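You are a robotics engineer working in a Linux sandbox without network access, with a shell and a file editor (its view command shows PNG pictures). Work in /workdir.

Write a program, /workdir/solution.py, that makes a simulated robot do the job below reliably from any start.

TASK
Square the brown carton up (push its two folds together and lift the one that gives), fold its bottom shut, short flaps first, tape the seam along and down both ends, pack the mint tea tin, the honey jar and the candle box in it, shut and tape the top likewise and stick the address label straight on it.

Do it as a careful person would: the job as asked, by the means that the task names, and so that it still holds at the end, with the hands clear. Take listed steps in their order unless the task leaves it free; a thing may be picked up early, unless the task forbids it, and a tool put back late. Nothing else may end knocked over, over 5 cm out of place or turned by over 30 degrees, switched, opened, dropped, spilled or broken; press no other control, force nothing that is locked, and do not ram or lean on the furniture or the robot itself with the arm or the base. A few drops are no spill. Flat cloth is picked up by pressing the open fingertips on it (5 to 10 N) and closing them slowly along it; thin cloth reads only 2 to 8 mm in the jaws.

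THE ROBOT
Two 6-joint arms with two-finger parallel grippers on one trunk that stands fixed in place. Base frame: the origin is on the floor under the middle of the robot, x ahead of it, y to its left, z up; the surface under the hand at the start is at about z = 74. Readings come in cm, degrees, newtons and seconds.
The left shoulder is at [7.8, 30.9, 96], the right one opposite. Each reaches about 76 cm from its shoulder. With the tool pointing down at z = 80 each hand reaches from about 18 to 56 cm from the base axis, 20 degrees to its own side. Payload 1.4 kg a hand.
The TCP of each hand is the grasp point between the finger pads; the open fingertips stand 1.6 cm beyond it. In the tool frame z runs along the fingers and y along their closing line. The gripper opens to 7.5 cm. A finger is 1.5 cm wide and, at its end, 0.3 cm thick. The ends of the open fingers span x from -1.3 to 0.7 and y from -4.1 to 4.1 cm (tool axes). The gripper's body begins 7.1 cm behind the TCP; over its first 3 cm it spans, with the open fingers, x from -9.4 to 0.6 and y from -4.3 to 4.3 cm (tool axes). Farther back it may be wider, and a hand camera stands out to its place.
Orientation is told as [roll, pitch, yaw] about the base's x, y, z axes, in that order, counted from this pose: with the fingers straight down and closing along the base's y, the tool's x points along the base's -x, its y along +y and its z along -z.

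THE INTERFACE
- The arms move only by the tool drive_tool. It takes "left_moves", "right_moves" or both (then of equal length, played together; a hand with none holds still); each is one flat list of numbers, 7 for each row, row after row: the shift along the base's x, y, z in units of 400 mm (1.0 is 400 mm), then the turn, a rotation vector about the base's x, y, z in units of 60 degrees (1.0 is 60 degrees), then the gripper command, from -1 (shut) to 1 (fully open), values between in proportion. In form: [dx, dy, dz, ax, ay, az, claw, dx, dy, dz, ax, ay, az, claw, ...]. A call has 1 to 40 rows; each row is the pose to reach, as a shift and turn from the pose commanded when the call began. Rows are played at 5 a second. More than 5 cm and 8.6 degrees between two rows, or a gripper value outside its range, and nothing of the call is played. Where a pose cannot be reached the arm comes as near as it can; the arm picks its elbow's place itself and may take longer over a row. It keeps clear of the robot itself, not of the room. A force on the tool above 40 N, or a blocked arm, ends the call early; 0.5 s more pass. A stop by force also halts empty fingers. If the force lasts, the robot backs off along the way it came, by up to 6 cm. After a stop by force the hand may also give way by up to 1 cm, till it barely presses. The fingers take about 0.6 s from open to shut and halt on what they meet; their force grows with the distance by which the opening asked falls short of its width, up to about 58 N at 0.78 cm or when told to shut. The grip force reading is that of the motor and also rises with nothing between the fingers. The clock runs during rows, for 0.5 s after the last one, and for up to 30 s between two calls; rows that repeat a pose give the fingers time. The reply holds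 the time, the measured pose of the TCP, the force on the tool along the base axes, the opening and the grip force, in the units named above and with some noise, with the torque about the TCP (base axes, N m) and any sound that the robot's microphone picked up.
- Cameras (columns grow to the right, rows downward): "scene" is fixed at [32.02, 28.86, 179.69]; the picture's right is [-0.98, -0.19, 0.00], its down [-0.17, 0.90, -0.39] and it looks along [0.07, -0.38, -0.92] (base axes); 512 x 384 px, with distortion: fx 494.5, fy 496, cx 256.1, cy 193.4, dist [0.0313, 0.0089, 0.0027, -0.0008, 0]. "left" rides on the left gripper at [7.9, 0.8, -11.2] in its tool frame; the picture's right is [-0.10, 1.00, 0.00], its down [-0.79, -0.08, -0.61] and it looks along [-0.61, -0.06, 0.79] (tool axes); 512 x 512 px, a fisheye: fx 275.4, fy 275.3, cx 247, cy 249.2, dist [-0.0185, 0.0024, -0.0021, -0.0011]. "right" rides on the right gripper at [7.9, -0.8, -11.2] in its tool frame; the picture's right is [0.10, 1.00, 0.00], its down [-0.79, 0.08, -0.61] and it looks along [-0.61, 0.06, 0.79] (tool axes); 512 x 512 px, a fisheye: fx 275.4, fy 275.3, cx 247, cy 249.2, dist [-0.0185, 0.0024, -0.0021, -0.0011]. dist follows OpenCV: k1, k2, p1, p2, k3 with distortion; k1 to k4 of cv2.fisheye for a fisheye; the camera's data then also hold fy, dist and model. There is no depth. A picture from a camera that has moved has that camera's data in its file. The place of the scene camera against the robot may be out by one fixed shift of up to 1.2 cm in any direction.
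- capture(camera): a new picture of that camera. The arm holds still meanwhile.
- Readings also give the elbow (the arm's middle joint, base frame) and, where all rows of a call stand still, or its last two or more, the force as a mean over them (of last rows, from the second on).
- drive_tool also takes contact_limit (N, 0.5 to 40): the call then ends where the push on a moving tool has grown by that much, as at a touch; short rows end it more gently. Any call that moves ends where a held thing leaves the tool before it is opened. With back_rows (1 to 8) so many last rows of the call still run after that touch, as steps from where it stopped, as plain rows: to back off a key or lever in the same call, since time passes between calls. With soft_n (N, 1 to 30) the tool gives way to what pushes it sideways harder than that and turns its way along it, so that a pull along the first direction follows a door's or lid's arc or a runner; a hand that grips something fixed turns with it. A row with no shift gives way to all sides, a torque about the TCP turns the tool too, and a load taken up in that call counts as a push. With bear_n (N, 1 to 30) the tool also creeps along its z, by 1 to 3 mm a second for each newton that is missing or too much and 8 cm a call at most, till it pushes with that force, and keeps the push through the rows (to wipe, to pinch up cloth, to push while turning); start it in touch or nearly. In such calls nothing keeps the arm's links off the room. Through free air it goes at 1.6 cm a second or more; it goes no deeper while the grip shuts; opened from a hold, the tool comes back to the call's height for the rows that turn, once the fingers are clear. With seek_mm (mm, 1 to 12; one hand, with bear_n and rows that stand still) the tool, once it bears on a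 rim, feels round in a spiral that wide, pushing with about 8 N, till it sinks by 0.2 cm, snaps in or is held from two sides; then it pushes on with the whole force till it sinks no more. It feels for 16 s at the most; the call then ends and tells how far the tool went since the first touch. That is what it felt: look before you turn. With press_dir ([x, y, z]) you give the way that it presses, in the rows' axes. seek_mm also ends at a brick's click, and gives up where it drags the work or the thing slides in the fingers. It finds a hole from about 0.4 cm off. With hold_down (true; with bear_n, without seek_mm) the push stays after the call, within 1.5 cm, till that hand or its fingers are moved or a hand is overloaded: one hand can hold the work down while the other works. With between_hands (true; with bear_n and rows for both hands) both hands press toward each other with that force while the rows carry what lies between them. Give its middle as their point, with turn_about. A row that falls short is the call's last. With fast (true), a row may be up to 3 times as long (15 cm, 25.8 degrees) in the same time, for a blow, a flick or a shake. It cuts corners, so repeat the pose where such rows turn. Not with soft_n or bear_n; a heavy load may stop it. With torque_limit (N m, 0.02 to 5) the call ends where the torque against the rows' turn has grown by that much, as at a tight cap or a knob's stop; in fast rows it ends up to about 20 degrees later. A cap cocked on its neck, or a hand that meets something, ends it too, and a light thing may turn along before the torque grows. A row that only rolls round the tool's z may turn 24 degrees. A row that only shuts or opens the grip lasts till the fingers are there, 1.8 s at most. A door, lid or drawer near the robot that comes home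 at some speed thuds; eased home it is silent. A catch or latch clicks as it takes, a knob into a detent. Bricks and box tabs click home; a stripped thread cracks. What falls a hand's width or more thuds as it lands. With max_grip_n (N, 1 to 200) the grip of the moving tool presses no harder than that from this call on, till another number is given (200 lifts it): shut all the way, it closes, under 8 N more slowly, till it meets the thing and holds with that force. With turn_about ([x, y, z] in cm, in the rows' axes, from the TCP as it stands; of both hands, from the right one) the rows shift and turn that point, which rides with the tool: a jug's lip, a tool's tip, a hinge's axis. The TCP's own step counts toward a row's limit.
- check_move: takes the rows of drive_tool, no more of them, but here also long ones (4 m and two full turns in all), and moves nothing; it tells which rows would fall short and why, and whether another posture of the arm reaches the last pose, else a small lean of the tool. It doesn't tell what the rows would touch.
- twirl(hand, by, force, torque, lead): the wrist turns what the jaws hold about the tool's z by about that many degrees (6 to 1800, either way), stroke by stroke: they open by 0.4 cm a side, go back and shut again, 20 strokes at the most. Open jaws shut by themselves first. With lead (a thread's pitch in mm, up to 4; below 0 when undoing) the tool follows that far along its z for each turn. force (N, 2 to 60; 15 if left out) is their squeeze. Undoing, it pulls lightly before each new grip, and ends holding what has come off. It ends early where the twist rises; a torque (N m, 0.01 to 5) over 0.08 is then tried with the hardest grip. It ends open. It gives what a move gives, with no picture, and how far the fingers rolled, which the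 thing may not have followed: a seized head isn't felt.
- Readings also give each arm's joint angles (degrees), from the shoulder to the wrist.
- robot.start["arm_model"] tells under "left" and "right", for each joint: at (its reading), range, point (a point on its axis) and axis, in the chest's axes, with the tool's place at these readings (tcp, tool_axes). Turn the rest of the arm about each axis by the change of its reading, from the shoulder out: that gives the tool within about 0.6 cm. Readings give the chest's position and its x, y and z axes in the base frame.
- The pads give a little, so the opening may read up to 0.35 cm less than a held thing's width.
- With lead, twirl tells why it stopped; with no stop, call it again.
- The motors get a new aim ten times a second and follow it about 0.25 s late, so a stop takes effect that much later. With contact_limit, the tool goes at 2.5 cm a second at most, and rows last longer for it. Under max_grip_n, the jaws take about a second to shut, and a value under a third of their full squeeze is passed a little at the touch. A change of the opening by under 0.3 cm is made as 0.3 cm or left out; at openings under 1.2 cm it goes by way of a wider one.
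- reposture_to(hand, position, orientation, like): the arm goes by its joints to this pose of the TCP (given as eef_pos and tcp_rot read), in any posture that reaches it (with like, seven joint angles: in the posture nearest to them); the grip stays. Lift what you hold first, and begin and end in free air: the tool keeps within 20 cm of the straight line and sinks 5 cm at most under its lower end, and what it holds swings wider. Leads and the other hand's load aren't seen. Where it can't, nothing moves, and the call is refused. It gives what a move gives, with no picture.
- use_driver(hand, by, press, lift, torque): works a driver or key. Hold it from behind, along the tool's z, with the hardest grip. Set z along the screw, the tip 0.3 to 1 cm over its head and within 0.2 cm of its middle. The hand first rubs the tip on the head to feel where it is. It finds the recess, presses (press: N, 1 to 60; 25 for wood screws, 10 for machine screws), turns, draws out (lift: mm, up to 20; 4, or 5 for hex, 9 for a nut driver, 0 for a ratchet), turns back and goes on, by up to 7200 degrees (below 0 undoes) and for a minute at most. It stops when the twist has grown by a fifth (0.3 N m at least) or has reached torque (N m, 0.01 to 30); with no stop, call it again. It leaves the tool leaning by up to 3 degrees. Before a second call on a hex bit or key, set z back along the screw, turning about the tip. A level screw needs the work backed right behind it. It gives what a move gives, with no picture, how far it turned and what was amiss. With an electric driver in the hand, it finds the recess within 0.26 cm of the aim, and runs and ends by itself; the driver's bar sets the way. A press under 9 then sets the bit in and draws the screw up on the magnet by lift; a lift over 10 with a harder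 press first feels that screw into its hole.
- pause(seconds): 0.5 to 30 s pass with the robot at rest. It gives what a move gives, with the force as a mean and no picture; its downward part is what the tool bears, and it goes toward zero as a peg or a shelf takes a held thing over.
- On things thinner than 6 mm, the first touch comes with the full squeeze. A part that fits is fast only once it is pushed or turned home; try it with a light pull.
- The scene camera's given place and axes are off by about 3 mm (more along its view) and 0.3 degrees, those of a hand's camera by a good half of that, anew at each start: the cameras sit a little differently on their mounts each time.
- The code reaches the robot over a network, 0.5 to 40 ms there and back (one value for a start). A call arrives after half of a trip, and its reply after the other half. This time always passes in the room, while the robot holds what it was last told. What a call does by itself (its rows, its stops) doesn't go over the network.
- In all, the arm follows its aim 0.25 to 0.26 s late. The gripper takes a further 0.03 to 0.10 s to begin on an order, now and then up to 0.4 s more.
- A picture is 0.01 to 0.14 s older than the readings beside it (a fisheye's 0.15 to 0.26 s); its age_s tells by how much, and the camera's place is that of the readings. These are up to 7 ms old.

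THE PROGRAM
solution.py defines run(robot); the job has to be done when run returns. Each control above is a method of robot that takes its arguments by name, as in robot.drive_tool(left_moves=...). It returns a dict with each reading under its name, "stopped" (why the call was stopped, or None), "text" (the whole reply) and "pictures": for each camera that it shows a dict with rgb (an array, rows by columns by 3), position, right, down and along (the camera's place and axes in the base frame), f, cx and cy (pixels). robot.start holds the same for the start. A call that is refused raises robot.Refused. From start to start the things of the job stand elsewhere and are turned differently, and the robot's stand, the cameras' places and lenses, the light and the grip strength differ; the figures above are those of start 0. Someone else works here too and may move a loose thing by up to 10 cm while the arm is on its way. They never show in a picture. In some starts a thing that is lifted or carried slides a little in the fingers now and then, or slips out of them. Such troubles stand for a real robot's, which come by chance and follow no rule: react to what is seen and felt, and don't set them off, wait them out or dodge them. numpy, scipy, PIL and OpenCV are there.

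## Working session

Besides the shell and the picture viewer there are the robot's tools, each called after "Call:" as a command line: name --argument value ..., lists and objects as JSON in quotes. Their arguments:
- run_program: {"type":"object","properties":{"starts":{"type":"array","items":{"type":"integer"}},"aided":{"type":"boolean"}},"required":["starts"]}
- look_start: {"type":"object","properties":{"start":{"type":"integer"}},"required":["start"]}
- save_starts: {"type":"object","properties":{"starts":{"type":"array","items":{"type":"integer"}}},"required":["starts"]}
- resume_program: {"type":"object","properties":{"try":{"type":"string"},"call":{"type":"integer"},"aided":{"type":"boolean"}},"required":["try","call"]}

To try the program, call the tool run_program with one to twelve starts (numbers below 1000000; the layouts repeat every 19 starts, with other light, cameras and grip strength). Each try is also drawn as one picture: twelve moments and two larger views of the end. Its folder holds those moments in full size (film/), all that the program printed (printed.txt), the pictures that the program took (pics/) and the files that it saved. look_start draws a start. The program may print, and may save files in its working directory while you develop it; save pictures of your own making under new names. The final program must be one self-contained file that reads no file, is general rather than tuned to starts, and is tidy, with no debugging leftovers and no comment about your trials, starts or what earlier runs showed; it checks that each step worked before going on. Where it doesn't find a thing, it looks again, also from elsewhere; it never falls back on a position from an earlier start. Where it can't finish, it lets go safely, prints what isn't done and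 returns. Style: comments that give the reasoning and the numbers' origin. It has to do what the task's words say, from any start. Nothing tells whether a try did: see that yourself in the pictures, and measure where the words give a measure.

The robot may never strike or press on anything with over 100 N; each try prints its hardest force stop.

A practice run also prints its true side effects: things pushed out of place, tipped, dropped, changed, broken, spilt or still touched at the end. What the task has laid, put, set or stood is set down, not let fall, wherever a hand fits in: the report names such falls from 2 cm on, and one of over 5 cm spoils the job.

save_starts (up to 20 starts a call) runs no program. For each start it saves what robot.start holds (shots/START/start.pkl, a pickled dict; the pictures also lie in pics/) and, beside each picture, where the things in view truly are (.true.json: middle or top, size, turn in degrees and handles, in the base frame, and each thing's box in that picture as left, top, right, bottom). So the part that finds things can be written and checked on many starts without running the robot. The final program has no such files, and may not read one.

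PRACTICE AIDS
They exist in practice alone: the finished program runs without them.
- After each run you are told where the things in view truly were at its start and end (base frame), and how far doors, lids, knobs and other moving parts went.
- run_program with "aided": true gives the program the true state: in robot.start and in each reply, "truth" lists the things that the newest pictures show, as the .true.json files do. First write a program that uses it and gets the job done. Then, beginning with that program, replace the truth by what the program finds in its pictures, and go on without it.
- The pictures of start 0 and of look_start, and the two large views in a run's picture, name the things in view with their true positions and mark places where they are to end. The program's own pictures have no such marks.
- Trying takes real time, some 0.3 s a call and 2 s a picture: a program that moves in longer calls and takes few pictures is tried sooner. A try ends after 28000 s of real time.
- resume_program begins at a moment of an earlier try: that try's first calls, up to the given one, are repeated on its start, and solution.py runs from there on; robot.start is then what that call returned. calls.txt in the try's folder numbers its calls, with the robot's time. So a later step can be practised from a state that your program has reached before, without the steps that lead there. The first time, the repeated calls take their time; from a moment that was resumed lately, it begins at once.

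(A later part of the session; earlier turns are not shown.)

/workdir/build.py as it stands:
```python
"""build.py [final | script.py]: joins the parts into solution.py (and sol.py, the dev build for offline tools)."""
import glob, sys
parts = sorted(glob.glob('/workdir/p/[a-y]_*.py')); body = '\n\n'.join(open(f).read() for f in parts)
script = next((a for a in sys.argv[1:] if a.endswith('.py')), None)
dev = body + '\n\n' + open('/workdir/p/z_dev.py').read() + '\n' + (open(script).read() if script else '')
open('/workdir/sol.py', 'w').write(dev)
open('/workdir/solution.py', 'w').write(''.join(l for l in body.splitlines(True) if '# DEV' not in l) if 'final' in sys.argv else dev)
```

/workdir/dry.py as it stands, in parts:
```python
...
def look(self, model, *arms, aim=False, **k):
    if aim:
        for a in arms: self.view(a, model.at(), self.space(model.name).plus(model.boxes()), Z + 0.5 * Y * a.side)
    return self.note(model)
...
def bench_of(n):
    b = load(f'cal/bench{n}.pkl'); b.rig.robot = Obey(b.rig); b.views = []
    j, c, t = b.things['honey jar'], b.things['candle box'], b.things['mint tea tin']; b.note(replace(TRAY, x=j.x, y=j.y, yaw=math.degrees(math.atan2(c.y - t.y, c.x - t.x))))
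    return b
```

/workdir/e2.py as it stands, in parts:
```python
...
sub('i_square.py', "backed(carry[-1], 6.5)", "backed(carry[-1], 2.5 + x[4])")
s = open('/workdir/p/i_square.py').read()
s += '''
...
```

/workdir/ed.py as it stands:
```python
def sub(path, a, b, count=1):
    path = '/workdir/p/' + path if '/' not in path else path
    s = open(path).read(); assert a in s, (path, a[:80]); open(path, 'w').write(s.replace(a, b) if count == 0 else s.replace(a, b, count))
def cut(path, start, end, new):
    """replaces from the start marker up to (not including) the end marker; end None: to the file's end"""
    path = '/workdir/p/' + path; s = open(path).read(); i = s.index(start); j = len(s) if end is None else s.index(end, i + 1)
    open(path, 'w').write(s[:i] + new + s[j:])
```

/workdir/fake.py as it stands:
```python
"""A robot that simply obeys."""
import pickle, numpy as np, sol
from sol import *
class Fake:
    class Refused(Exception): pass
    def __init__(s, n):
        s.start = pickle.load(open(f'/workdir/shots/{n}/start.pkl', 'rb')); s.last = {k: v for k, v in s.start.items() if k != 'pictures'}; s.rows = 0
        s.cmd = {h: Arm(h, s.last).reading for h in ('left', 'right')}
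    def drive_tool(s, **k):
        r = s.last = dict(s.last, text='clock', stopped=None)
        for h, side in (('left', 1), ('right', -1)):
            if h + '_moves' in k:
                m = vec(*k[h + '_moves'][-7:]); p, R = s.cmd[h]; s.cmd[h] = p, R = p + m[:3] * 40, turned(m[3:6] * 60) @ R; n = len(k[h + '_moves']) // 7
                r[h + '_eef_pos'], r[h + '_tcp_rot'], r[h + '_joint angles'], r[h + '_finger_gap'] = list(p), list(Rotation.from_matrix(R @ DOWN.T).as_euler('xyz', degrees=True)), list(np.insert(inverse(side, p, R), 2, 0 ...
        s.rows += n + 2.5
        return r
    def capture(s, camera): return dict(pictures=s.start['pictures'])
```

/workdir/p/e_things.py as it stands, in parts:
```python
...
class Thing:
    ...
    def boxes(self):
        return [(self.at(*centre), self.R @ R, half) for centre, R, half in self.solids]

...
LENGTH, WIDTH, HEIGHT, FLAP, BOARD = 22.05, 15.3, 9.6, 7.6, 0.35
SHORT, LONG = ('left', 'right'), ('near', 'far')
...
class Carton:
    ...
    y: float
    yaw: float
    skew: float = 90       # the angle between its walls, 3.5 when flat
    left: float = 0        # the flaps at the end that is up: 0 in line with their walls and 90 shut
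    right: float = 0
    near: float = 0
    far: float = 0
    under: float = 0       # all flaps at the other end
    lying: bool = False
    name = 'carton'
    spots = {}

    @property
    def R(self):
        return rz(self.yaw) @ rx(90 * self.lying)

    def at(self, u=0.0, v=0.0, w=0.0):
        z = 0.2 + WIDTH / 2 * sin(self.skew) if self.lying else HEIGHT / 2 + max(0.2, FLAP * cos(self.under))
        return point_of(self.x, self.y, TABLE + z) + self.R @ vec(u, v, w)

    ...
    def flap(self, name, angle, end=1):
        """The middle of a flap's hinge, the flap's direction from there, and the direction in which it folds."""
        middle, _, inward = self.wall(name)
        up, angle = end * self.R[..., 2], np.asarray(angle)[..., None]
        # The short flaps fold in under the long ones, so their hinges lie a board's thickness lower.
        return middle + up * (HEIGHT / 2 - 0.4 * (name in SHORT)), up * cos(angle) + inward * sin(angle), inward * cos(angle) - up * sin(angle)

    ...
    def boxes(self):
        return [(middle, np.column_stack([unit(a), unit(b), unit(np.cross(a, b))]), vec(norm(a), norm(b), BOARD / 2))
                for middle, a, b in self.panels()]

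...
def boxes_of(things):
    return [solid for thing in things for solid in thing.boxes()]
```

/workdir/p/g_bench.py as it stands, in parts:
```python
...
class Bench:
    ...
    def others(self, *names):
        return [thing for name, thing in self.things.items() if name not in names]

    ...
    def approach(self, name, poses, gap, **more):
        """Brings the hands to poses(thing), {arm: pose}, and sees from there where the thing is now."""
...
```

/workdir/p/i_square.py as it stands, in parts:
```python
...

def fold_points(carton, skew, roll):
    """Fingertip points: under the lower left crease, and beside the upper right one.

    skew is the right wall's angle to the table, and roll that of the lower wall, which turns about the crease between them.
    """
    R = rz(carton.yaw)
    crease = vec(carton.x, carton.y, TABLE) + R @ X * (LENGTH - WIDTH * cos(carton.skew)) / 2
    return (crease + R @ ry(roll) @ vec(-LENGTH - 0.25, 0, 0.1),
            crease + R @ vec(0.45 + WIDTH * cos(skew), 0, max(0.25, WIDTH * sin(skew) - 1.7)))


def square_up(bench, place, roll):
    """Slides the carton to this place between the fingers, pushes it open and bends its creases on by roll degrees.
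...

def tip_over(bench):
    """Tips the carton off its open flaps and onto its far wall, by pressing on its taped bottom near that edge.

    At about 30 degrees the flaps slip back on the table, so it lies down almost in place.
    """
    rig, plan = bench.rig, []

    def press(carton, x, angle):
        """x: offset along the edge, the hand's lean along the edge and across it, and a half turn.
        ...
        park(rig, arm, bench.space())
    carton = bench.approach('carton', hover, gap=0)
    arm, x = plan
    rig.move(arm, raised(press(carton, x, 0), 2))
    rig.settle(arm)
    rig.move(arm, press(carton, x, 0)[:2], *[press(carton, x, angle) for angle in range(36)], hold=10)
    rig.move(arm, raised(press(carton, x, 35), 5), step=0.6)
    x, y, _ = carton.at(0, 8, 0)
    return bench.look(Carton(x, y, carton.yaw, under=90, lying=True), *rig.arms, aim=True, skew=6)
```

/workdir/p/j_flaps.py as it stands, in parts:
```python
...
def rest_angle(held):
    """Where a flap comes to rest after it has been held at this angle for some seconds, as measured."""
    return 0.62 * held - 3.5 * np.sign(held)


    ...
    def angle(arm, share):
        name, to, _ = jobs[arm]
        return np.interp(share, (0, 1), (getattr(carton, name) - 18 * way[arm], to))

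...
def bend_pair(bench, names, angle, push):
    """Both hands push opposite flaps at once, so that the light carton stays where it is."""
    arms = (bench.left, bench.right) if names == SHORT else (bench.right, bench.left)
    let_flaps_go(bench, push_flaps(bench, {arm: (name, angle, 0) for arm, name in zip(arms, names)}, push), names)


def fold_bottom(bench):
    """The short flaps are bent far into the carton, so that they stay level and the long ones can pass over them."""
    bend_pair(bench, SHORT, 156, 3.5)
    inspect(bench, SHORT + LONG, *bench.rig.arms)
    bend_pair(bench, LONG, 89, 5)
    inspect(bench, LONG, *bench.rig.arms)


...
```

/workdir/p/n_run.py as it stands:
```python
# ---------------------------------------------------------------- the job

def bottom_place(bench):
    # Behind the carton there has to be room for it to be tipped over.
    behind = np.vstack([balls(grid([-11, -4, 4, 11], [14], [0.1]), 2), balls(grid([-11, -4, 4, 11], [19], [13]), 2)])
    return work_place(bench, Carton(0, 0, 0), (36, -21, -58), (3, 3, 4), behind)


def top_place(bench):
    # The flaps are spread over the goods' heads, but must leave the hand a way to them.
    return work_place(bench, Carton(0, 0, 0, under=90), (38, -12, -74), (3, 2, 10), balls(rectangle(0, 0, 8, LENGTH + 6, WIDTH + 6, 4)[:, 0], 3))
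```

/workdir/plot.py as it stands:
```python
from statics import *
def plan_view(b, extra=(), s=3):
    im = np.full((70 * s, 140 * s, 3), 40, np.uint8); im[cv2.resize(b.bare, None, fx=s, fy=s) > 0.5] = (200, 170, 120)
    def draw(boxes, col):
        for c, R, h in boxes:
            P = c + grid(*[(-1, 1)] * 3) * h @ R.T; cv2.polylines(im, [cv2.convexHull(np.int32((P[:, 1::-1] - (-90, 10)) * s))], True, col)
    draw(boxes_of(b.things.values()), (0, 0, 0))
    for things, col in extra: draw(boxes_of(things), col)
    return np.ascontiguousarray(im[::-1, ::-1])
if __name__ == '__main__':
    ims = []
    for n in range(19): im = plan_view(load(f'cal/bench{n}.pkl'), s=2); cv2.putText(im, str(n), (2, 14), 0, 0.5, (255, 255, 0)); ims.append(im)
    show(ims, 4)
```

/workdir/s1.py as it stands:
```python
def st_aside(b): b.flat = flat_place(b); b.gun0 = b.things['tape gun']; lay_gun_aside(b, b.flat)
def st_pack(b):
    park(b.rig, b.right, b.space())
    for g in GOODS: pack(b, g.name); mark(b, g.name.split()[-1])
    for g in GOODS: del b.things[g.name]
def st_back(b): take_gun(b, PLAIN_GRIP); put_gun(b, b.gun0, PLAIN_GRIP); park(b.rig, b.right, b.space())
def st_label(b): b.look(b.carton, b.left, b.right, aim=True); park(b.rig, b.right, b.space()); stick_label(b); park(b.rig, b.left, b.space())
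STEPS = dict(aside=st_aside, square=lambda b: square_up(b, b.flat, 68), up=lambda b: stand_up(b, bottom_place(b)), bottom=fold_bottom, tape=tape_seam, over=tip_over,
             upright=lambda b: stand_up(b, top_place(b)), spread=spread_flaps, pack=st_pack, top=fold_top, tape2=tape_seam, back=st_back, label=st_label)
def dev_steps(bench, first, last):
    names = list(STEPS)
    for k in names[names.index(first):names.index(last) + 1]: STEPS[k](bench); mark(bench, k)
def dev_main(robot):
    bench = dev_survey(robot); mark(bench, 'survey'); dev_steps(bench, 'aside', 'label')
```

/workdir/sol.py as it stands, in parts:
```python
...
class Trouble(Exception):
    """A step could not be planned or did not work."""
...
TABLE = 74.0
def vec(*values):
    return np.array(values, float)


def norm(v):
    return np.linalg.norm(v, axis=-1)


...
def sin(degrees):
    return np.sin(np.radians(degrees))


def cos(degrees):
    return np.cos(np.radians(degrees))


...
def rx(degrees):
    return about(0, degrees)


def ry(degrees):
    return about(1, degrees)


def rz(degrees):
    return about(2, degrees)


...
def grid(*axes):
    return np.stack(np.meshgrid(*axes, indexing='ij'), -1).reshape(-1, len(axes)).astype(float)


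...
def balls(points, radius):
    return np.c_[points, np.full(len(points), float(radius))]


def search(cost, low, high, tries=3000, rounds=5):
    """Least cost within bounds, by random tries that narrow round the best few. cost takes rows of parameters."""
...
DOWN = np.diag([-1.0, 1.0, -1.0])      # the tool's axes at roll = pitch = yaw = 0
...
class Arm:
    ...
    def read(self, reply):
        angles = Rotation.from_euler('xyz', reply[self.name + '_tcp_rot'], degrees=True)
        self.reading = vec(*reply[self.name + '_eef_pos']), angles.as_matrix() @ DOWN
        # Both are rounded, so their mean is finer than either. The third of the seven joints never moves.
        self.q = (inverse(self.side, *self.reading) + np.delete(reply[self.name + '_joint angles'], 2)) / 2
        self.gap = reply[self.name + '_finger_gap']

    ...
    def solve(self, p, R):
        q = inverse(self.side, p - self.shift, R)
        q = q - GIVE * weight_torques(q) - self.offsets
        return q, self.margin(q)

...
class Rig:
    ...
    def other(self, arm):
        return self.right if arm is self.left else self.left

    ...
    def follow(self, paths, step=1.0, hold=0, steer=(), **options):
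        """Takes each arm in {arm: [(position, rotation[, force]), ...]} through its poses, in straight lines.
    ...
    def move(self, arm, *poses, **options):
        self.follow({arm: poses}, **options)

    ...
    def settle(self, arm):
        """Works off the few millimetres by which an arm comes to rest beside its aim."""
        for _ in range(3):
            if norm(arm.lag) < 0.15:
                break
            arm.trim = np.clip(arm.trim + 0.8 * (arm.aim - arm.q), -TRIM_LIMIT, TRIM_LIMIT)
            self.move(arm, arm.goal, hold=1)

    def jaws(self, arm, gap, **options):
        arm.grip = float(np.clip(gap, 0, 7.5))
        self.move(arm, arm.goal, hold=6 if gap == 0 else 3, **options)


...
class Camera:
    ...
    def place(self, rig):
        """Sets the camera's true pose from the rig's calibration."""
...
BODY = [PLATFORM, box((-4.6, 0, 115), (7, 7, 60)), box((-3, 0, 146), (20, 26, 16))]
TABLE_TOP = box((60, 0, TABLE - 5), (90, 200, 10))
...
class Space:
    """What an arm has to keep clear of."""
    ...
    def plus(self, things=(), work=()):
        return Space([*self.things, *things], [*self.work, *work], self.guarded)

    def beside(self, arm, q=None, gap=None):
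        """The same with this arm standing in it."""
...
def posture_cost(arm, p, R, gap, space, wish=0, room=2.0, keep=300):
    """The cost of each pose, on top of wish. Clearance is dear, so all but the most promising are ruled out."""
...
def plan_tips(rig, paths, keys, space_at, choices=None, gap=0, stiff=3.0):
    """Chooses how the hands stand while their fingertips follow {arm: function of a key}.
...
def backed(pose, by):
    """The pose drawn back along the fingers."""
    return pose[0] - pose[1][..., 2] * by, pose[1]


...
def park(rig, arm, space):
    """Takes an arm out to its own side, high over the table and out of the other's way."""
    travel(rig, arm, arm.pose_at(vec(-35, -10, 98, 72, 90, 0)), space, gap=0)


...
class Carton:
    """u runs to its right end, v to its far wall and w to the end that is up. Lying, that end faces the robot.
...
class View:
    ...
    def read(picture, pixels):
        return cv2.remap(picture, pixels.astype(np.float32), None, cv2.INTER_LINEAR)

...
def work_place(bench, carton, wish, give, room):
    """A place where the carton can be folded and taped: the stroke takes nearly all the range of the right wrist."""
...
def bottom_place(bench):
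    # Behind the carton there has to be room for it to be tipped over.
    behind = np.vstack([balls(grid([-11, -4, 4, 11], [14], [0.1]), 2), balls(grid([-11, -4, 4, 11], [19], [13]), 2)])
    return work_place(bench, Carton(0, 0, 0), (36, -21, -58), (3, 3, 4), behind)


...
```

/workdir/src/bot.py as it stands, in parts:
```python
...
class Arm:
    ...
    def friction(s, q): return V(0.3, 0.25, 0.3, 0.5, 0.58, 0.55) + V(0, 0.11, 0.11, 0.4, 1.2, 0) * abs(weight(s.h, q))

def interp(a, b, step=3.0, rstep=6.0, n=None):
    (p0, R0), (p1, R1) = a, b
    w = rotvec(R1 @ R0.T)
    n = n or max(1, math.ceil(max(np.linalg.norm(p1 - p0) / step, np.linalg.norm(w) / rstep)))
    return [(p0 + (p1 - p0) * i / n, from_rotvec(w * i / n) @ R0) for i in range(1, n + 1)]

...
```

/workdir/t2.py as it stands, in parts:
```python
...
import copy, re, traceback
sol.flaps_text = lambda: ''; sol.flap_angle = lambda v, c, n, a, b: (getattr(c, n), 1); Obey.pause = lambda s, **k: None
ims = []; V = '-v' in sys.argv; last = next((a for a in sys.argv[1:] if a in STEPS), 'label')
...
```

```bash
cd /workdir; cat > e.py <<'EOF'
from ed import *
cut('p/i_square.py', 'def fold_points', 'def tip_over', '''def fold_points(carton, skew):
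    """Fingertip points: at the lower left crease, and beside the upper right one when the walls stand at this angle."""
    R = rz(carton.yaw)
    crease = vec(carton.x, carton.y, TABLE) + R @ X * (LENGTH - WIDTH * cos(carton.skew)) / 2
    return crease + R @ vec(-LENGTH - 0.25, 0, 0.1), crease + R @ vec(0.45 + WIDTH * cos(skew), 0, max(0.25, WIDTH * sin(skew) - 1.7))


def push_open(bench, place, force):
    """Slides the carton to this place between the fingers, pushes its folds together and lifts the right one."""
    rig, left, right = bench.rig, bench.left, bench.right
    # The stages, at keys 0 to 3: as it lies, at its new place, just given, open.
    start = bench.carton.skew
    skews = (start, start, max(14, start + 1), 80)

    def state(key):
        share, now = min(key, 1), bench.carton
        return replace(now, **{name: getattr(now, name) * (1 - share) + getattr(place, name) * share for name in ('x', 'y', 'yaw')})

    def rotations(leans):
        """The fingers' flat side toward the fold, with a lean from leans[key]."""
        def choose(key):
            along, out, flip = grid(range(-45, 46, 5), leans[key], (0, 180)).T
            return rz(state(key).yaw) @ rx(along) @ ry(out) @ rz(90 + flip) @ DOWN
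        return choose

    # The left finger has to lean out by more than its own wedge, or it bears on the upper board and holds it down.
    choices = {left: rotations([(-4, -10, -16, -22, -28), (-28,), (-39,), (-39, -33)]), right: rotations([(4, 12), (12,), (12,), (12, 4)])}
    paths = {arm: lambda key, i=i: fold_points(state(key), np.interp(key, range(4), skews))[i] for i, arm in ((1, right), (0, left))}
    things = Space(BODY + boxes_of(bench.others('carton')), [TABLE_TOP])
    poses = {}

    def pose(arm, key, out=0.0, up=0.0, squeeze=0.0):
        p, R = poses[arm](key)
        inward = rz(state(key).yaw) @ X * arm.side
        return p - inward * out + Z * up, R, inward * squeeze - Z * (arm is left) * min(3, squeeze / 3)

    def hover(_):
        poses.update(plan_tips(rig, paths, range(4), lambda arm, key: things, choices, stiff=6))
        return {arm: pose(arm, 0, out=1, up=6)[:2] for arm in paths}

    def go(keys, squeezes, **options):
        rig.follow({arm: [pose(arm, key, squeeze=push) for key, push in np.broadcast(keys, squeezes)] for arm in paths}, **options)

    def swing(first, last):
        """The squeeze that holds the carton open falls as it opens, as in a toggle."""
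        angles = np.linspace(first, last, 2 + int(abs(last - first) / 3))
        go(np.interp(angles, skews[2:], (2, 3)), np.interp(angles, (14, 22, 30, 45, 60, 72), (force - 2, 17, 11, 6, 3.5, 2)))

    def slack(key):
        return norm(paths[left](key) - paths[right](key)) - norm(left.tip - right.tip)

    bench.approach('carton', hover, gap=0, least=0.25, skew=2 + start / 4)
    rig.follow({arm: [pose(arm, 0, out=1, up=1.5), pose(arm, 0, out=1, up=0.3), pose(arm, 0, up=0.1)] for arm in paths})
    go(0, (2, 4, 6) if start < 15 else 2)
    print('  slack', '%.1f' % slack(0))  # DEV
    if start < 15:
        if slack(0) > 2.5:
            raise Trouble("a finger missed the carton's fold")
        go(np.linspace(0, 1, 9), 6, step=0.7)
        # The folds give at about 25 N. The right finger then takes its fold up with it by friction.
        go(1, np.linspace(8, force - 6, 5))
        rig.follow({left: [pose(left, 1, squeeze=force - 5 + i) for i in range(6)],
                    right: [pose(right, 1, up=0.3 * (i + 1), squeeze=force - 5 + i) for i in range(6)]})
        go(np.linspace(1.95, 2, 2), force, step=0.2)
    else:
        go(np.linspace(0, 2, 7), 2)
    swing(skews[2], 45)
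    print('  slack', '%.1f' % slack(np.interp(45, skews[2:], (2, 3))))  # DEV
    if slack(np.interp(45, skews[2:], (2, 3))) < -1.2:
        swing(45, 22)
        rig.follow({left: [pose(left, 2, squeeze=6)], right: [pose(right, 1, up=0.4, squeeze=6)]})
        last = 1
    else:
        swing(45, 80)
        rig.robot.pause(seconds=8)
        go(np.linspace(3, 2.4, 12), 0)
        last = 2.4
    rig.follow({left: [pose(left, 2, out=1.5, up=0.5), pose(left, 2, out=1.5, up=9)],
                right: [pose(right, last, out=2.5), pose(right, last, out=2.5, up=7)]}, step=1.5)
    skew = 46 if last > 1 else start
    x, y, _ = paths[left](1) + rz(place.yaw) @ X * (0.25 + (LENGTH + WIDTH * cos(skew)) / 2)
    return bench.look(replace(place, x=x, y=y, skew=skew), left, right, aim=True, least=0.25, skew=2 + skew / 3)


def open_carton(bench, place):
    for force in (27, 30, 33, 33):
        if push_open(bench, place, force).skew > 33:
            return
    raise Trouble('the carton does not open')


def pinch(carton, name, x, bend=0):
    """A pose with a flap between the jaws, the hand bent against the flap by this angle.

    x: offset along the hinge, the hand's turn in the flap's plane, a half turn about the fingers, and the grip's depth.
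    """
    hinge, out, _ = carton.flap(name, getattr(carton, name))
    _, back, fold = carton.flap(name, getattr(carton, name) + bend)
    along = np.cross(fold, back)
    R = np.stack([along, fold, back], -1) @ ry(x[..., 1]) @ rz(180 * (x[..., 2] > 0)) @ DOWN
    return hinge + along * x[..., :1] + out * (FLAP - x[..., 3:4]), R


def take_flaps(rig, poses):
    """Shuts the jaws of each arm in {arm: pose} on a flap."""
    rig.follow({arm: [backed(pose, 5), pose] for arm, pose in poses.items()})
    for arm in poses:
        arm.grip = 0
    rig.follow({arm: [pose] for arm, pose in poses.items()}, hold=6, max_grip_n=30)
    if min(arm.gap for arm in poses) < 0.15:
        raise Trouble("the fingers missed the carton's flap")


def shear(bench, held):
    """Each hand takes a short flap of the standing carton and turns it, till the walls meet at this angle."""
    rig, plans = bench.rig, {}

    def pose(arm, x, carton, skew, bent=1):
        """x[4]: the flap's bend. The left arm reaches this far only with a hand that leans."""
        bend = x[..., 4] - getattr(carton, arm.name)
        return pinch(replace(carton, skew=skew, **{arm.name: x[..., 4] - bend * (1 - bent)}), arm.name, x, bend * (1 - bent))

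    def hover(carton):
        for arm in rig.arms:
            def cost(x):
                total = norm(x[:, [0, 1, 4]] / (2, 20, 12)) ** 2 + 3 * (3 - x[:, 3])
                for skew, bent, back, gap in ((carton.skew, 0, 0, 3.5), (carton.skew, 0, 5.5, 3.5), (held, 1, 0, 0), (90, 0, 0, 3), (90, 0, 5.5, 3)):
                    work = [solid for i, solid in enumerate(replace(carton, skew=skew).boxes()) if i != 4 + SHORT.index(arm.name)]
                    total = posture_cost(arm, *backed(pose(arm, x, carton, skew, bent), back), gap, bench.space('carton').plus(work=work), total, 1.5, 100)
                return total

            plans[arm], least = search(cost, (-4, -40, -1, 2, -30), (4, 40, 1, 3, 5), 800, 3)
            cost(plans[arm][None]); print('  hand shear', arm.name, plans[arm], '%.0f' % least)  # DEV
        return {arm: backed(pose(arm, x, carton, carton.skew, 0), 5.5) for arm, x in plans.items()}

    def go(skews, bent=1, **options):
        rig.follow({arm: [pose(arm, x, carton, skew, bent) for skew in skews] for arm, x in plans.items()}, **options)

    carton = bench.approach('carton', hover, gap=3.5, skew=4)
    take_flaps(rig, {arm: pose(arm, x, carton, carton.skew, 0) for arm, x in plans.items()})
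    go(np.linspace(carton.skew, held, 2 + int(abs(held - carton.skew) / 5)), hold=6, steer=rig.arms)
    rig.robot.pause(seconds=8)
    for arm in rig.arms:
        arm.trim = np.zeros(6)
    go(np.linspace(held, 90, 10))
    for arm in rig.arms:
        arm.grip = 3
    go([90], 0, hold=3)
    rig.follow({arm: [backed(arm.goal, 5.5)] for arm in rig.arms}, step=1.5)
    return bench.look(replace(carton, skew=90), *rig.arms, aim=True, skew=14)


def set_square(bench):
    """Card springs back by a third, so the creases have to be held at about 140 degrees to stay square."""
    held = 138
    for _ in range(4):
        skew = shear(bench, held).skew
        if abs(skew - 90) < 3.5:
            return
        held = held + (90 - skew) / 0.62 if skew < 90 else 65
    raise Trouble('the carton does not stay square')


# ---------------------------------------------------------------- turning it over

def best_hand(bench, cost, low, high, what):
    """The arm and the parameters with the least cost(arm, rows of parameters)."""
    plans = {arm: search(lambda x: cost(arm, x), low, high, 800, 3) for arm in bench.rig.arms}
    arm = min(plans, key=lambda arm: plans[arm][1])
    cost(arm, plans[arm][0][None]); print('  hand', what, arm.name, plans[arm][0], '%.0f' % plans[arm][1])  # DEV
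    if plans[arm][1] > 100:
        raise Trouble(f'neither hand can {what}')
    return arm, plans[arm][0]


def stand_up(bench, place):
    """Takes the lying carton by its upper long flap and stands it at this place with that end up."""
    rig, plan = bench.rig, []

    def pose(lying, x, share, bent=1):
        """x[4] and x[5]: the flap's bend at first and at last, which spares the wrist its extremes."""
        now = {name: getattr(lying, name) * (1 - share) + getattr(place, name) * share for name in ('x', 'y', 'yaw')}
        bend = x[..., 5] * share - x[..., 4] * (1 - share) - lying.far
        return pinch(replace(lying, **now, lying=1 - share, far=lying.far + bend * bent), 'far', x, bend * (1 - bent))

    def hover(lying):
        standing = replace(lying, x=place.x, y=place.y, yaw=place.yaw, lying=0)

        def cost(arm, x):
            space = bench.space('carton').beside(rig.other(arm))
            # Held beside its centre of mass, the carton would turn in the jaws.
            total = norm((x[:, [0, 1, 4, 5]] - (WIDTH / 2 * cos(lying.skew), 0, 0, 0)) / (2, 20, 12, 6)) ** 2 + 2 * (3.5 - x[:, 3])
            stages = [(0, 0, 0, lying), (0, 0, 6, lying), (1, 0, 0, standing), (1, 0, 6, standing)]
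            for share, up, back, work in stages + [(share, 4, 0, None) for share in (0.25, 0.5, 0.75, 1)]:
                p, R = backed(pose(lying, x, share, share > 0), back)
                total = posture_cost(arm, p + up * Z, R, 4, space.plus(work=work.boxes() if work else ()), total, 1.5, keep=100)
            return total

        plan[:] = arm, x = best_hand(bench, cost, (-6, -40, -1, 2, 8, 0), (7, 40, 1, 3.5, 35, 15), 'stand the carton up')
        return {arm: backed(pose(lying, x, 0, 0), 6)}

    for arm in rig.arms:
        park(rig, arm, bench.space())
    lying = bench.approach('carton', hover, gap=4.5)
    arm, x = plan
    take_flaps(rig, {arm: pose(lying, x, 0, 0)})
    carry = [pose(lying, x, share) for share in np.linspace(0, 1, 10)]
    rig.move(arm, *[(p + Z * min(4, 2 + i), R) for i, (p, R) in enumerate(carry)], step=1.5)
    rig.settle(arm)
    rig.move(arm, carry[-1], step=0.6, hold=2)
    rig.jaws(arm, 3)
    rig.move(arm, backed(carry[-1], 6), step=1.5)
    return bench.look(replace(place, skew=lying.skew), *rig.arms, aim=True, skew=8)


''')
sub('p/e_things.py', "    lying: bool = False\n", "    lying: float = 0       # 1 on its near wall, 0 on its end, and between the two while it is turned\n")
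sub('p/e_things.py', "        z = 0.2 + WIDTH / 2 * sin(self.skew) if self.lying else HEIGHT / 2 + max(0.2, FLAP * cos(self.under))\n",
 "        z = (0.2 + WIDTH / 2 * sin(self.skew)) * sin(90 * self.lying) + (HEIGHT / 2 + max(0.2, FLAP * cos(self.under))) * cos(90 * self.lying)\n")
sub('p/i_square.py', 'under=90, lying=True', 'under=90, lying=1'); sub('p/g_bench.py', 'lying=True', 'lying=1')
sub('s1.py', "square=lambda b: square_up(b, b.flat, 68), up=lambda b: stand_up(b, bottom_place(b)), ", "open=lambda b: open_carton(b, b.flat), up=lambda b: stand_up(b, bottom_place(b)), square=set_square, ")
sub('p/j_flaps.py', "    bend_pair(bench, SHORT, 156, 3.5)\n", "    bend_pair(bench, LONG, -30, 4)\n    bend_pair(bench, SHORT, 156, 3.5)\n")
sub('dry.py', '25: 0.3', '30: 0.3')
EOF
python3 e.py; cat ed.py; sed -n 1,45p p/k_tape.py
```

```text
def sub(path, a, b, count=1):
    path = '/workdir/p/' + path if '/' not in path else path
    s = open(path).read(); assert a in s, (path, a[:80]); open(path, 'w').write(s.replace(a, b) if count == 0 else s.replace(a, b, count))
def cut(path, start, end, new):
    """replaces from the start marker up to (not including) the end marker; end None: to the file's end"""
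    path = '/workdir/p/' + path; s = open(path).read(); i = s.index(start); j = len(s) if end is None else s.index(end, i + 1)
    open(path, 'w').write(s[:i] + new + s[j:])
# ---------------------------------------------------------------- taping

# The roller's way over the carton, in its frame: u, w, the handle's angle to the direction of travel along the seam,
# and the force along u and w. The roller's radius is 1.2 cm. Tape pays out while the handle leads; leant far back
# over the tape, the gun cuts it about 2 cm behind the roller. So it has to be moving up when it first touches.
STROKE_START = vec((15, -2.8, 125, 0, 0), (12.9, -2.0, 125, 0, 0), (12.4, -1.0, 125, -3, 0), (12.4, 0.5, 124, -4.5, 0),
                   (12.4, 4.5, 120, -4.5, 0), (12.2, 6.6, 112, 0, 0), (10.8, 7.2, 105, 0, 0), (9.5, 6.3, 100, 0, -3), (8, 6.3, 100, -0.7, -5),
                   (2, 6.3, 100, -0.7, -5))
STROKE_SEAM = vec((-4, 6.3, 85, -0.7, -5), (-9, 6.3, 68, -0.7, -5), (-10.5, 6.5, 60, -0.7, 0), (-12.5, 7.2, 48, -0.7, 0), (-14.3, 6.8, 38, -0.7, 0),
                  (-14.3, 4, 38, 0, 0))
STROKE_END = vec((-12.4, 3.6, 38, 2, 0), (-12.4, 3, 38, 4, -0.7), (-12.4, -1.3, 38, 4, -0.7), (-12.4, -1.3, 44, 4, 0), (-12.4, -1.3, 56, 4, 0))
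STROKE_AWAY = vec((-15.5, -0.5, 56, 0, 0), (-16.5, 9, 65, 0, 0))


def gun_pose(carton, u, w, lean):
    R = carton.R @ ry(lean) @ rx(90)
    return carton.at(u, 0, w) + R @ (HANDLE - ROLLER), R @ WORK_GRIP


def work_place(bench, carton, wish, give, room):
    """A place where the carton can be folded and taped: the stroke takes nearly all the range of the right wrist."""
    gone = [good.name for good in GOODS if carton.under]
    arm, space = bench.right, Space(BODY + boxes_of(bench.others('carton', GUN.name, *gone)))
    held, arm.held = arm.held, gun_in_hand(WORK_GRIP)

    def awkward(places):
        cartons = replace(carton, x=places[:, 0], y=places[:, 1], yaw=places[:, 2])
        total = norm((places - wish) / give) ** 2
        for u, w, lean, _, _ in (STROKE_START[0], STROKE_START[4], STROKE_SEAM[4], STROKE_END[2], STROKE_END[4], STROKE_AWAY[0]):
            total = posture_cost(arm, *gun_pose(cartons, u, w, lean), HANDLE_WIDTH, space, total, room=2.5, keep=150)
        return total - norm((places - wish) / give) ** 2

    place = bench.best_place(carton, wish, give, np.vstack([balls(rectangle(0, 0, 0, LENGTH, WIDTH, 4)[:, 0], 3), room]), awkward)
    arm.held = held
    return place


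def tape_seam(bench):
    """Tapes up the right end, along the seam and down the left end, while the left hand holds flaps and carton."""
    rig, left, right = bench.rig, bench.left, bench.right
    park(rig, left, bench.space())
    rest = take_gun(bench, WORK_GRIP)
    carton = bench.look(bench.carton, left, aim=True)
    shut = replace(carton, near=90, far=90)
    top = HEIGHT / 2 + BOARDTraceback (most recent call last):
  File "/workdir/e.py", line 2, in <module>
    cut('p/i_square.py', 'def fold_points', 'def tip_over', '''def fold_points(carton, skew):
    ~~~^^^^^^^^^^^^^^^^^^^^^^^^^^^^^^^^^^^^^^^^^^^^^^^^^^^^^^^^^^^^^^^^^^^^^^^^^^^^^^^^^^^^^^
        """Fingertip points: at the lower left crease, and beside the upper right one when the walls stand at this angle."""
        ^^^^^^^^^^^^^^^^^^^^^^^^^^^^^^^^^^^^^^^^^^^^^^^^^^^^^^^^^^^^^^^^^^^^^^^^^^^^^^^^^^^^^^^^^^^^^^^^^^^^^^^^^^^^^^^^^^^^
    ...<212 lines>...
    
    
    ''')
    ^^^^
  File "/workdir/ed.py", line 6, in cut
    path = '/workdir/p/' + path; s = open(path).read(); i = s.index(start); j = len(s) if end is None else s.index(end, i + 1)
                                     ~~~~^^^^^^
FileNotFoundError: [Errno 2] No such file or directory: '/workdir/p/p/i_square.py'
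```

```bash
cd /workdir; cat > ed.py <<'EOF'
import os
def _p(path): return '/workdir/p/' + path if os.path.exists('/workdir/p/' + path) else '/workdir/' + path
def sub(path, a, b, count=1):
    path = _p(path); s = open(path).read(); assert a in s, (path, a[:80]); open(path, 'w').write(s.replace(a, b) if count == 0 else s.replace(a, b, count))
def cut(path, start, end, new):
    """replaces from the start marker up to (not including) the end marker; end None: to the file's end"""
    path = _p(path); s = open(path).read(); i = s.index(start); j = len(s) if end is None else s.index(end, i + 1)
    open(path, 'w').write(s[:i] + new + s[j:])
EOF
python3 e.py; cat > e.py <<'EOF'
from ed import *
cut('n_run.py', 'def bottom_place', 'def top_place', '''def bottom_place(bench):
    # There has to be room for the carton to be sheared both ways, and behind it for it to be tipped over.
    room = [grid([-15, 15], [-5, 5], [3, 20]), grid([-11, -4, 4, 11], [14], [0.1]), grid([-11, -4, 4, 11], [19], [13])]
    return work_place(bench, Carton(0, 0, 0), (36, -21, -58), (3, 3, 4), balls(np.vstack(room), 2))


''')
sub('t2.py', "sol.flaps_text =", "sol.shear0 = sol.shear; sol.flaps_text =")
EOF
python3 e.py; python3 build.py s1.py; python3 t2.py 0 5 12 18 9 square
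```

```text
0 3s  @40,-30,-89(2) @42,-64,19(2) asid| 8/3 open| @36,-21,-58(0) 80 up| 1001 2 !! the left arm cannot reach [ 30. -11.  95.] ['set_square', 'shear', 'go', 'follow']
5 3s  @43,-20,-78(0) @37,-53,17(3) asid| 6/2 open| @36,-21,-58(0) 21 up| 1002 2 !! the left arm cannot reach [ 29. -11.  95.] ['set_square', 'shear', 'go', 'follow']
12 3s  @39,-20,-89(0) @38,-58,36(0) asid| 10/23 open| @36,-21,-57(0) 34 up| 1001 2 !! the left arm cannot reach [ 29. -11.  95.] ['set_square', 'shear', 'go', 'follow']
18 3s  @41,-22,-85(0) @37,-60,10(1) asid| 8/7 open| @36,-20,-58(0) 23 up| 1001 2 !! the left arm cannot reach [ 30. -11.  95.] ['set_square', 'shear', 'go', 'follow']
9 2s  @37,-25,-92(0) @34,-63,8(0) asid| 13/15 open| @32,-20,-65(5) 63 up| 1000 2 !! the left arm cannot reach [ 27. -10.  95.] ['set_square', 'shear', 'go', 'follow']
```

```bash
cd /workdir; grep -n "Q_MIN\b.*=" p/a_base.py; cat > t.py <<'EOF'
from dry import *
b = bench_of(5); L, R = b.rig.arms
c = Carton(36, -21, -58)
for arm in (L, R):
  for skew in (46, 90, 138):
    print(arm.name, skew)
    for bend in (-40, -30, -20, -10, 0):
        x = grid([0], range(-40, 41, 10), [-1, 1], [3])
        q, m = arm.solve(*pinch(replace(c, skew=skew, **{arm.name: bend + 0 * x[:, 0]}), arm.name, x))
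        print('  ', bend, m[0::2].round().astype(int), m[1::2].round().astype(int))
EOF
python3 t.py
```

```text
157:Q_MIN, Q_MAX = vec(-148, -88, 2, -88, 2, -118), vec(173, 118, 175, 88, 178, 118)
left 46
   -40 [-61 -48 -36 -26 -17 -11  -6  -3  -1] [-33 -22  -3  23  40  54  65  61  54]
   -30 [-52 -42 -32 -24 -17 -12  -8  -5  -4] [-34 -25 -21   7  26  40  52  64  62]
   -20 [-43 -35 -28 -22 -16 -12  -9  -7  -6] [-36 -27 -21 -21   9  25  38  50  61]
   -10 [-43 -35 -28 -19 -14 -11  -9  -8  -8] [-38 -31 -24 -21 -21   4  22  35  48]
   0 [-45 -39 -32 -26 -12 -10  -8  -8  -8] [-41 -34 -28 -23 -21 -21  -6  19  33]
left 90
   -40 [17 22 26 30 33 37 41 44 34] [37 39 35 31 28 24 20 16  9]
   -30 [16 22 26 30 34 37 41 39 31] [37 40 35 32 28 24 20 15  9]
   -20 [17 22 26 30 29 28 25 20 13] [19 24 28 29 28 24 20 15 10]
   -10 [  1   5   7   8   7   5   2  -3 -13] [-2  3  6  8  8  7  5  1 -5]
   0 [-23 -21 -21 -21 -21 -21 -21 -22 -24] [-22 -21 -21 -21 -21 -21 -21 -22 -25]
left 138
   -40 [ 56  64  62  48  31   9 -21 -28 -38] [ -9 -12 -16 -22 -30 -39 -50 -61 -57]
   -30 [ 64  63  50  35  18 -21 -21 -29 -38] [-13 -15 -19 -23 -29 -36 -44 -53 -62]
   -20 [ 63  50  37  22  -5 -21 -23 -30 -39] [-16 -17 -20 -23 -27 -33 -39 -46 -53]
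   -10 [ 52  38  23  -1 -21 -21 -26 -33 -40] [-19 -18 -20 -22 -25 -29 -34 -39 -46]
   0 [ 40  24  -1 -21 -21 -23 -29 -36 -42] [-20 -19 -19 -20 -22 -27 -34 -40 -47]
right 46
   -40 [ 42  46  42  26   9  -7 -23 -46 -52] [-40 -50 -61 -57 -48 -41 -36 -32 -42]
   -30 [ 45  56  41  26  11  -4 -21 -44 -50] [-44 -51 -58 -62 -56 -51 -46 -43 -40]
   -20 [ 47  53  39  25  11  -4 -20 -42 -48] [-46 -51 -55 -60 -63 -59 -56 -53 -50]
   -10 [ 49  51  37  24  10  -4 -21 -41 -48] [-48 -50 -52 -55 -58 -60 -62 -63 -61]
   0 [ 52  48  34  21   8  -7 -24 -42 -48] [-50 -49 -49 -50 -51 -52 -54 -55 -57]
right 90
   -40 [ 17   3 -11 -26 -41 -45 -49 -53 -56] [-13  -8  -6 -12 -23 -35 -54 -58 -61]
   -30 [ 28  15   2 -11 -25 -40 -44 -49 -53] [-16 -13 -11 -10 -12 -23 -37 -54 -59]
   -20 [ 38  25  13   1 -11 -26 -41 -45 -50] [-19 -16 -15 -15 -16 -17 -25 -40 -57]
   -10 [ 46  34  22  11   0 -13 -29 -42 -48] [-20 -19 -19 -20 -21 -24 -26 -30 -46]
   0 [ 54  42  31  20   8  -4 -17 -36 -46] [-21 -21 -22 -24 -26 -30 -33 -38 -42]
right 138
   -40 [-50 -49 -49 -49 -49 -50 -51 -52 -54] [-37 -50 -49 -49 -50 -51 -52 -53 -55]
   -30 [-36 -43 -43 -43 -43 -44 -45 -47 -49] [-23 -26 -30 -35 -44 -45 -46 -48 -51]
   -20 [-16 -17 -17 -19 -20 -22 -24 -26 -28] [-10 -11 -13 -15 -18 -21 -25 -29 -34]
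   -10 [ -1  -1  -1  -2  -3  -5  -8 -11 -15] [  2   2   2   0  -2  -5  -8 -12 -18]
   0 [13 14 14 13 11  9  6  1 -4] [14 15 15 14 13 10  6  1 -5]
```

```bash
cd /workdir; cat > e.py <<'EOF'
from ed import *
cut('i_square.py', 'def shear', 'def set_square', '''def shear(bench, held):
    """Each hand takes a long flap of the standing carton, and they move past each other till the walls meet at this angle.

    The flaps are bent outward meanwhile, which clears the way for the short ones.
    """
    rig, plans, spread = bench.rig, {}, -30
    names = {bench.left: 'far', bench.right: 'near'}

    def pose(arm, x, carton, skew, angle=spread):
        return pinch(replace(carton, skew=skew, **{names[arm]: angle}), names[arm], x, spread - angle)

    def hover(carton):
        for arm, name in names.items():
            def cost(x):
                total, now, after = norm(x[:, :2] / (3, 20)) ** 2 + 3 * (3.5 - x[:, 3]), getattr(carton, name), rest_angle(spread)
                for skew, angle, back in ((carton.skew, now, 0), (carton.skew, now, 6), (held, spread, 0), (90, after, 6)):
                    work = replace(carton, skew=skew).boxes()[4:6]
                    total = posture_cost(arm, *backed(pose(arm, x, carton, skew, angle), back), 4.5, bench.space('carton').plus(work=work), total, 1.5, 100)
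                return total

            plans[arm], least = search(cost, (-6, -50, -1, 2.2), (6, 50, 1, 3.5), 800, 3)
            cost(plans[arm][None]); print('  hand shear', arm.name, plans[arm], '%.0f' % least)  # DEV
        return {arm: backed(pose(arm, x, carton, carton.skew, getattr(carton, names[arm])), 6) for arm, x in plans.items()}

    def go(skews, angle=spread, **options):
        rig.follow({arm: [pose(arm, x, carton, skew, angle) for skew in skews] for arm, x in plans.items()}, **options)

    carton = bench.approach('carton', hover, gap=4.5, skew=4)
    take_flaps(rig, {arm: pose(arm, x, carton, carton.skew, getattr(carton, names[arm])) for arm, x in plans.items()})
    go(np.linspace(carton.skew, held, 2 + int(abs(held - carton.skew) / 5)), hold=6, steer=rig.arms)
    rig.robot.pause(seconds=8)
    for arm in rig.arms:
        arm.trim = np.zeros(6)
    go(np.linspace(held, 90, 10))
    for arm in rig.arms:
        arm.grip = 3.5
    go([90], rest_angle(spread), hold=3)
    rig.follow({arm: [backed(arm.goal, 6)] for arm in rig.arms}, step=1.5)
    return bench.look(replace(carton, skew=90, near=rest_angle(spread), far=rest_angle(spread)), *rig.arms, aim=True, skew=14)


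''')
sub('j_flaps.py', "    bend_pair(bench, LONG, -30, 4)\n", "")
EOF
python3 e.py;  python3 build.py s1.py; python3 t2.py 0 5 12 18 9 8 3 bottom;  python3 t2.py 0 up -v | grep "hand stand"
```

```text
0 12s  @40,-30,-89(2) @42,-64,19(2) asid| 8/3 open| @36,-21,-58(0) 80 up| 6 0 squa| 12/10 bott|
5 12s  @43,-20,-78(0) @37,-53,17(3) asid| 6/2 open| @36,-21,-58(0) 21 up| 7 0 squa| 2/3 bott|
12 13s  @39,-20,-89(0) @38,-58,36(0) asid| 10/23 open| @36,-21,-57(0) 34 up| 7 0 squa| 2/2 bott|
18 13s  @41,-22,-85(0) @37,-60,10(1) asid| 8/7 open| @36,-20,-58(0) 23 up| 6 0 squa| 3/5 bott|
9 13s  @37,-25,-92(0) @34,-63,8(0) asid| 13/15 open| @32,-20,-65(5) 63 up| 6 0 squa| 9/14 bott|
8 13s  @38,-29,-90(1) @44,-64,20(12) asid| 26/9 open| @35,-20,-59(0) 80 up| 7 0 squa| 2/2 bott|
3 13s  @40,-25,-95(1) @35,-58,8(4) asid| 8/5 open| @36,-21,-58(0) 17 up| 6 0 squa| 20/16 bott|
      m 4 c -0.5      m 10 c 1.1      m 24 c -0.3      m 10 c 3.4      m 32 c 13.6      m 38 c 14.4      m 24 c 11.7      m 15 c 10.7  hand stand the carton up right [ 4.5 22.2 -1.   2.4 32.5  6. ] 80
```

```bash
cd /workdir; cat > e.py <<'EOF'
from ed import *
f = 'i_square.py'
sub(f, "max(14, start + 1), 80)", "max(14, start + 1), 102)")
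sub(f, "(-39,), (-39, -33)]), right: rotations([(4, 12), (12,), (12,), (12, 4)])}", "(-39,), (-39,)]), right: rotations([(4, 12), (12,), (12,), (2,)])}")
sub(f, "swing(45, 80)", "swing(45, skews[3])")
sub(f, "skew = 46 if last > 1 else start", "skew = rest_angle(skews[3]) if last > 1 else start")
sub(f, "space.plus(work=work.boxes() if work else ())", "space.plus(work=work.boxes()[:7] if work else ())")
sub('s1.py', "dev_steps(bench, 'aside', 'label')", "dev_steps(bench, 'aside', 'bottom')")
EOF
python3 e.py;  python3 build.py s1.py; python3 t2.py 0 5 12 18 9 8 3 1 2 4 6 7 10 11 13 14 15 16 17 square
```

```text
0 3s  @40,-30,-89(2) @42,-64,19(2) asid| 16/3 open| @36,-21,-58(0) 30 up| 5 0 squa|
5 0s  @43,-20,-78(0) @37,-53,17(3) asid| !! the right arm cannot reach [ 46. -36.  92.] ['<lambda>', 'open_carton', 'push_open', 'follow']
12 3s  @39,-20,-89(0) @38,-58,36(0) asid| 18/23 open| @36,-21,-57(0) 10 up| 6 0 squa|
18 3s  @41,-22,-85(0) @37,-60,10(1) asid| 16/7 open| @36,-20,-58(0) 11 up| 6 0 squa|
9 3s  @37,-25,-92(0) @34,-63,8(0) asid| 22/23 open| @32,-20,-65(5) 12 up| 5 0 squa|
8 3s  @38,-29,-90(1) @44,-64,20(12) asid| 35/9 open| @35,-20,-59(0) 22 up| 6 0 squa|
3 3s  @40,-25,-95(1) @35,-58,8(4) asid| 15/5 open| @36,-21,-58(0) 8 up| 5 0 squa|
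1 3s  @38,-28,-91(1) @41,-65,17(5) asid| 64/8 open| @36,-21,-58(0) 20 up| 5 0 squa|
2 3s  @39,-25,-91(2) @44,-60,31(4) asid| 18/15 open| @34,-21,-61(1) 12 up| 6 0 squa|
4 0s  @38,-32,-87(3) @37,-66,32(6) asid| !! the right arm cannot reach [ 40. -49.  92.] ['<lambda>', 'open_carton', 'push_open', 'follow']
6 0s  @42,-32,-89(3) @37,-65,19(6) asid| !! the right arm cannot reach [ 43. -49.  90.] ['<lambda>', 'open_carton', 'push_open', 'follow']
7 3s  @36,-32,-86(4) @42,-66,23(11) asid| 23/11 open| @37,-20,-58(17) 98 up| 6 0 squa|
10 0s  @43,-28,-89(0) @33,-62,45(6) asid| !! the right arm cannot reach [ 43. -45.  92.] ['<lambda>', 'open_carton', 'push_open', 'follow']
11 3s  @39,-19,-90(0) @35,-58,34(0) asid| 20/3 open| @34,-21,-62(2) 9 up| 6 0 squa|
13 3s  @38,-23,-88(0) @32,-57,5(5) asid| 19/6 open| @36,-21,-58(0) 12 up| 5 0 squa|
14 3s  @38,-28,-86(0) @30,-67,21(4) asid| 18/7 open| @33,-21,-64(4) 31 up| 6 0 squa|
15 0s  @40,-32,-89(2) @39,-68,10(5) asid| !! the right arm cannot reach [ 41. -49.  91.] ['<lambda>', 'open_carton', 'push_open', 'follow']
16 3s  @39,-21,-91(0) @32,-58,34(2) asid| 16/3 open| @33,-21,-63(2) 8 up| 5 0 squa|
17 0s  @44,-24,-80(1) @48,-58,25(0) asid| !! the right arm cannot reach [ 47. -41.  92.] ['<lambda>', 'open_carton', 'push_open', 'follow']
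```

```bash
cd /workdir; cat > e.py <<'EOF'
from ed import *
f = 'i_square.py'
sub(f, "(12,), (12,), (2,)])}", "(12,), (12,), (6,)])}")
sub(f, """    rig.follow({left: [pose(left, 2, out=1.5, up=0.5), pose(left, 2, out=1.5, up=9)],
                right: [pose(right, last, out=2.5), pose(right, last, out=2.5, up=7)]}, step=1.5)
""", """    rig.follow({left: [pose(left, 2, out=1.5, up=1.5)], right: [pose(right, last, out=2.5)]})
""")
EOF
python3 e.py;  python3 build.py s1.py; python3 t2.py 5 1 4 6 7 10 15 17 up
```

```text
5 2s  @43,-20,-78(0) @37,-53,17(3) asid| 12/2 open| @36,-21,-58(0) 13 up|
1 2s  @38,-28,-91(1) @41,-65,17(5) asid| 63/8 open| @36,-21,-58(0) 20 up|
4 2s  @38,-32,-87(3) @37,-66,32(6) asid| 16/5 open| @36,-21,-58(0) 75 up|
6 2s  @42,-32,-89(3) @37,-65,19(6) asid| 15/7 open| @36,-21,-58(0) 18 up|
7 2s  @36,-32,-86(4) @42,-66,23(11) asid| 21/11 open| @37,-20,-58(17) 98 up|
10 2s  @43,-28,-89(0) @33,-62,45(6) asid| 16/5 open| @36,-21,-58(0) 15 up|
15 2s  @40,-32,-89(2) @39,-68,10(5) asid| 13/7 open| @35,-22,-58(0) 42 up|
17 2s  @44,-24,-80(1) @48,-58,25(0) asid| 14/11 open| @40,-21,-58(3) 24 up|
```

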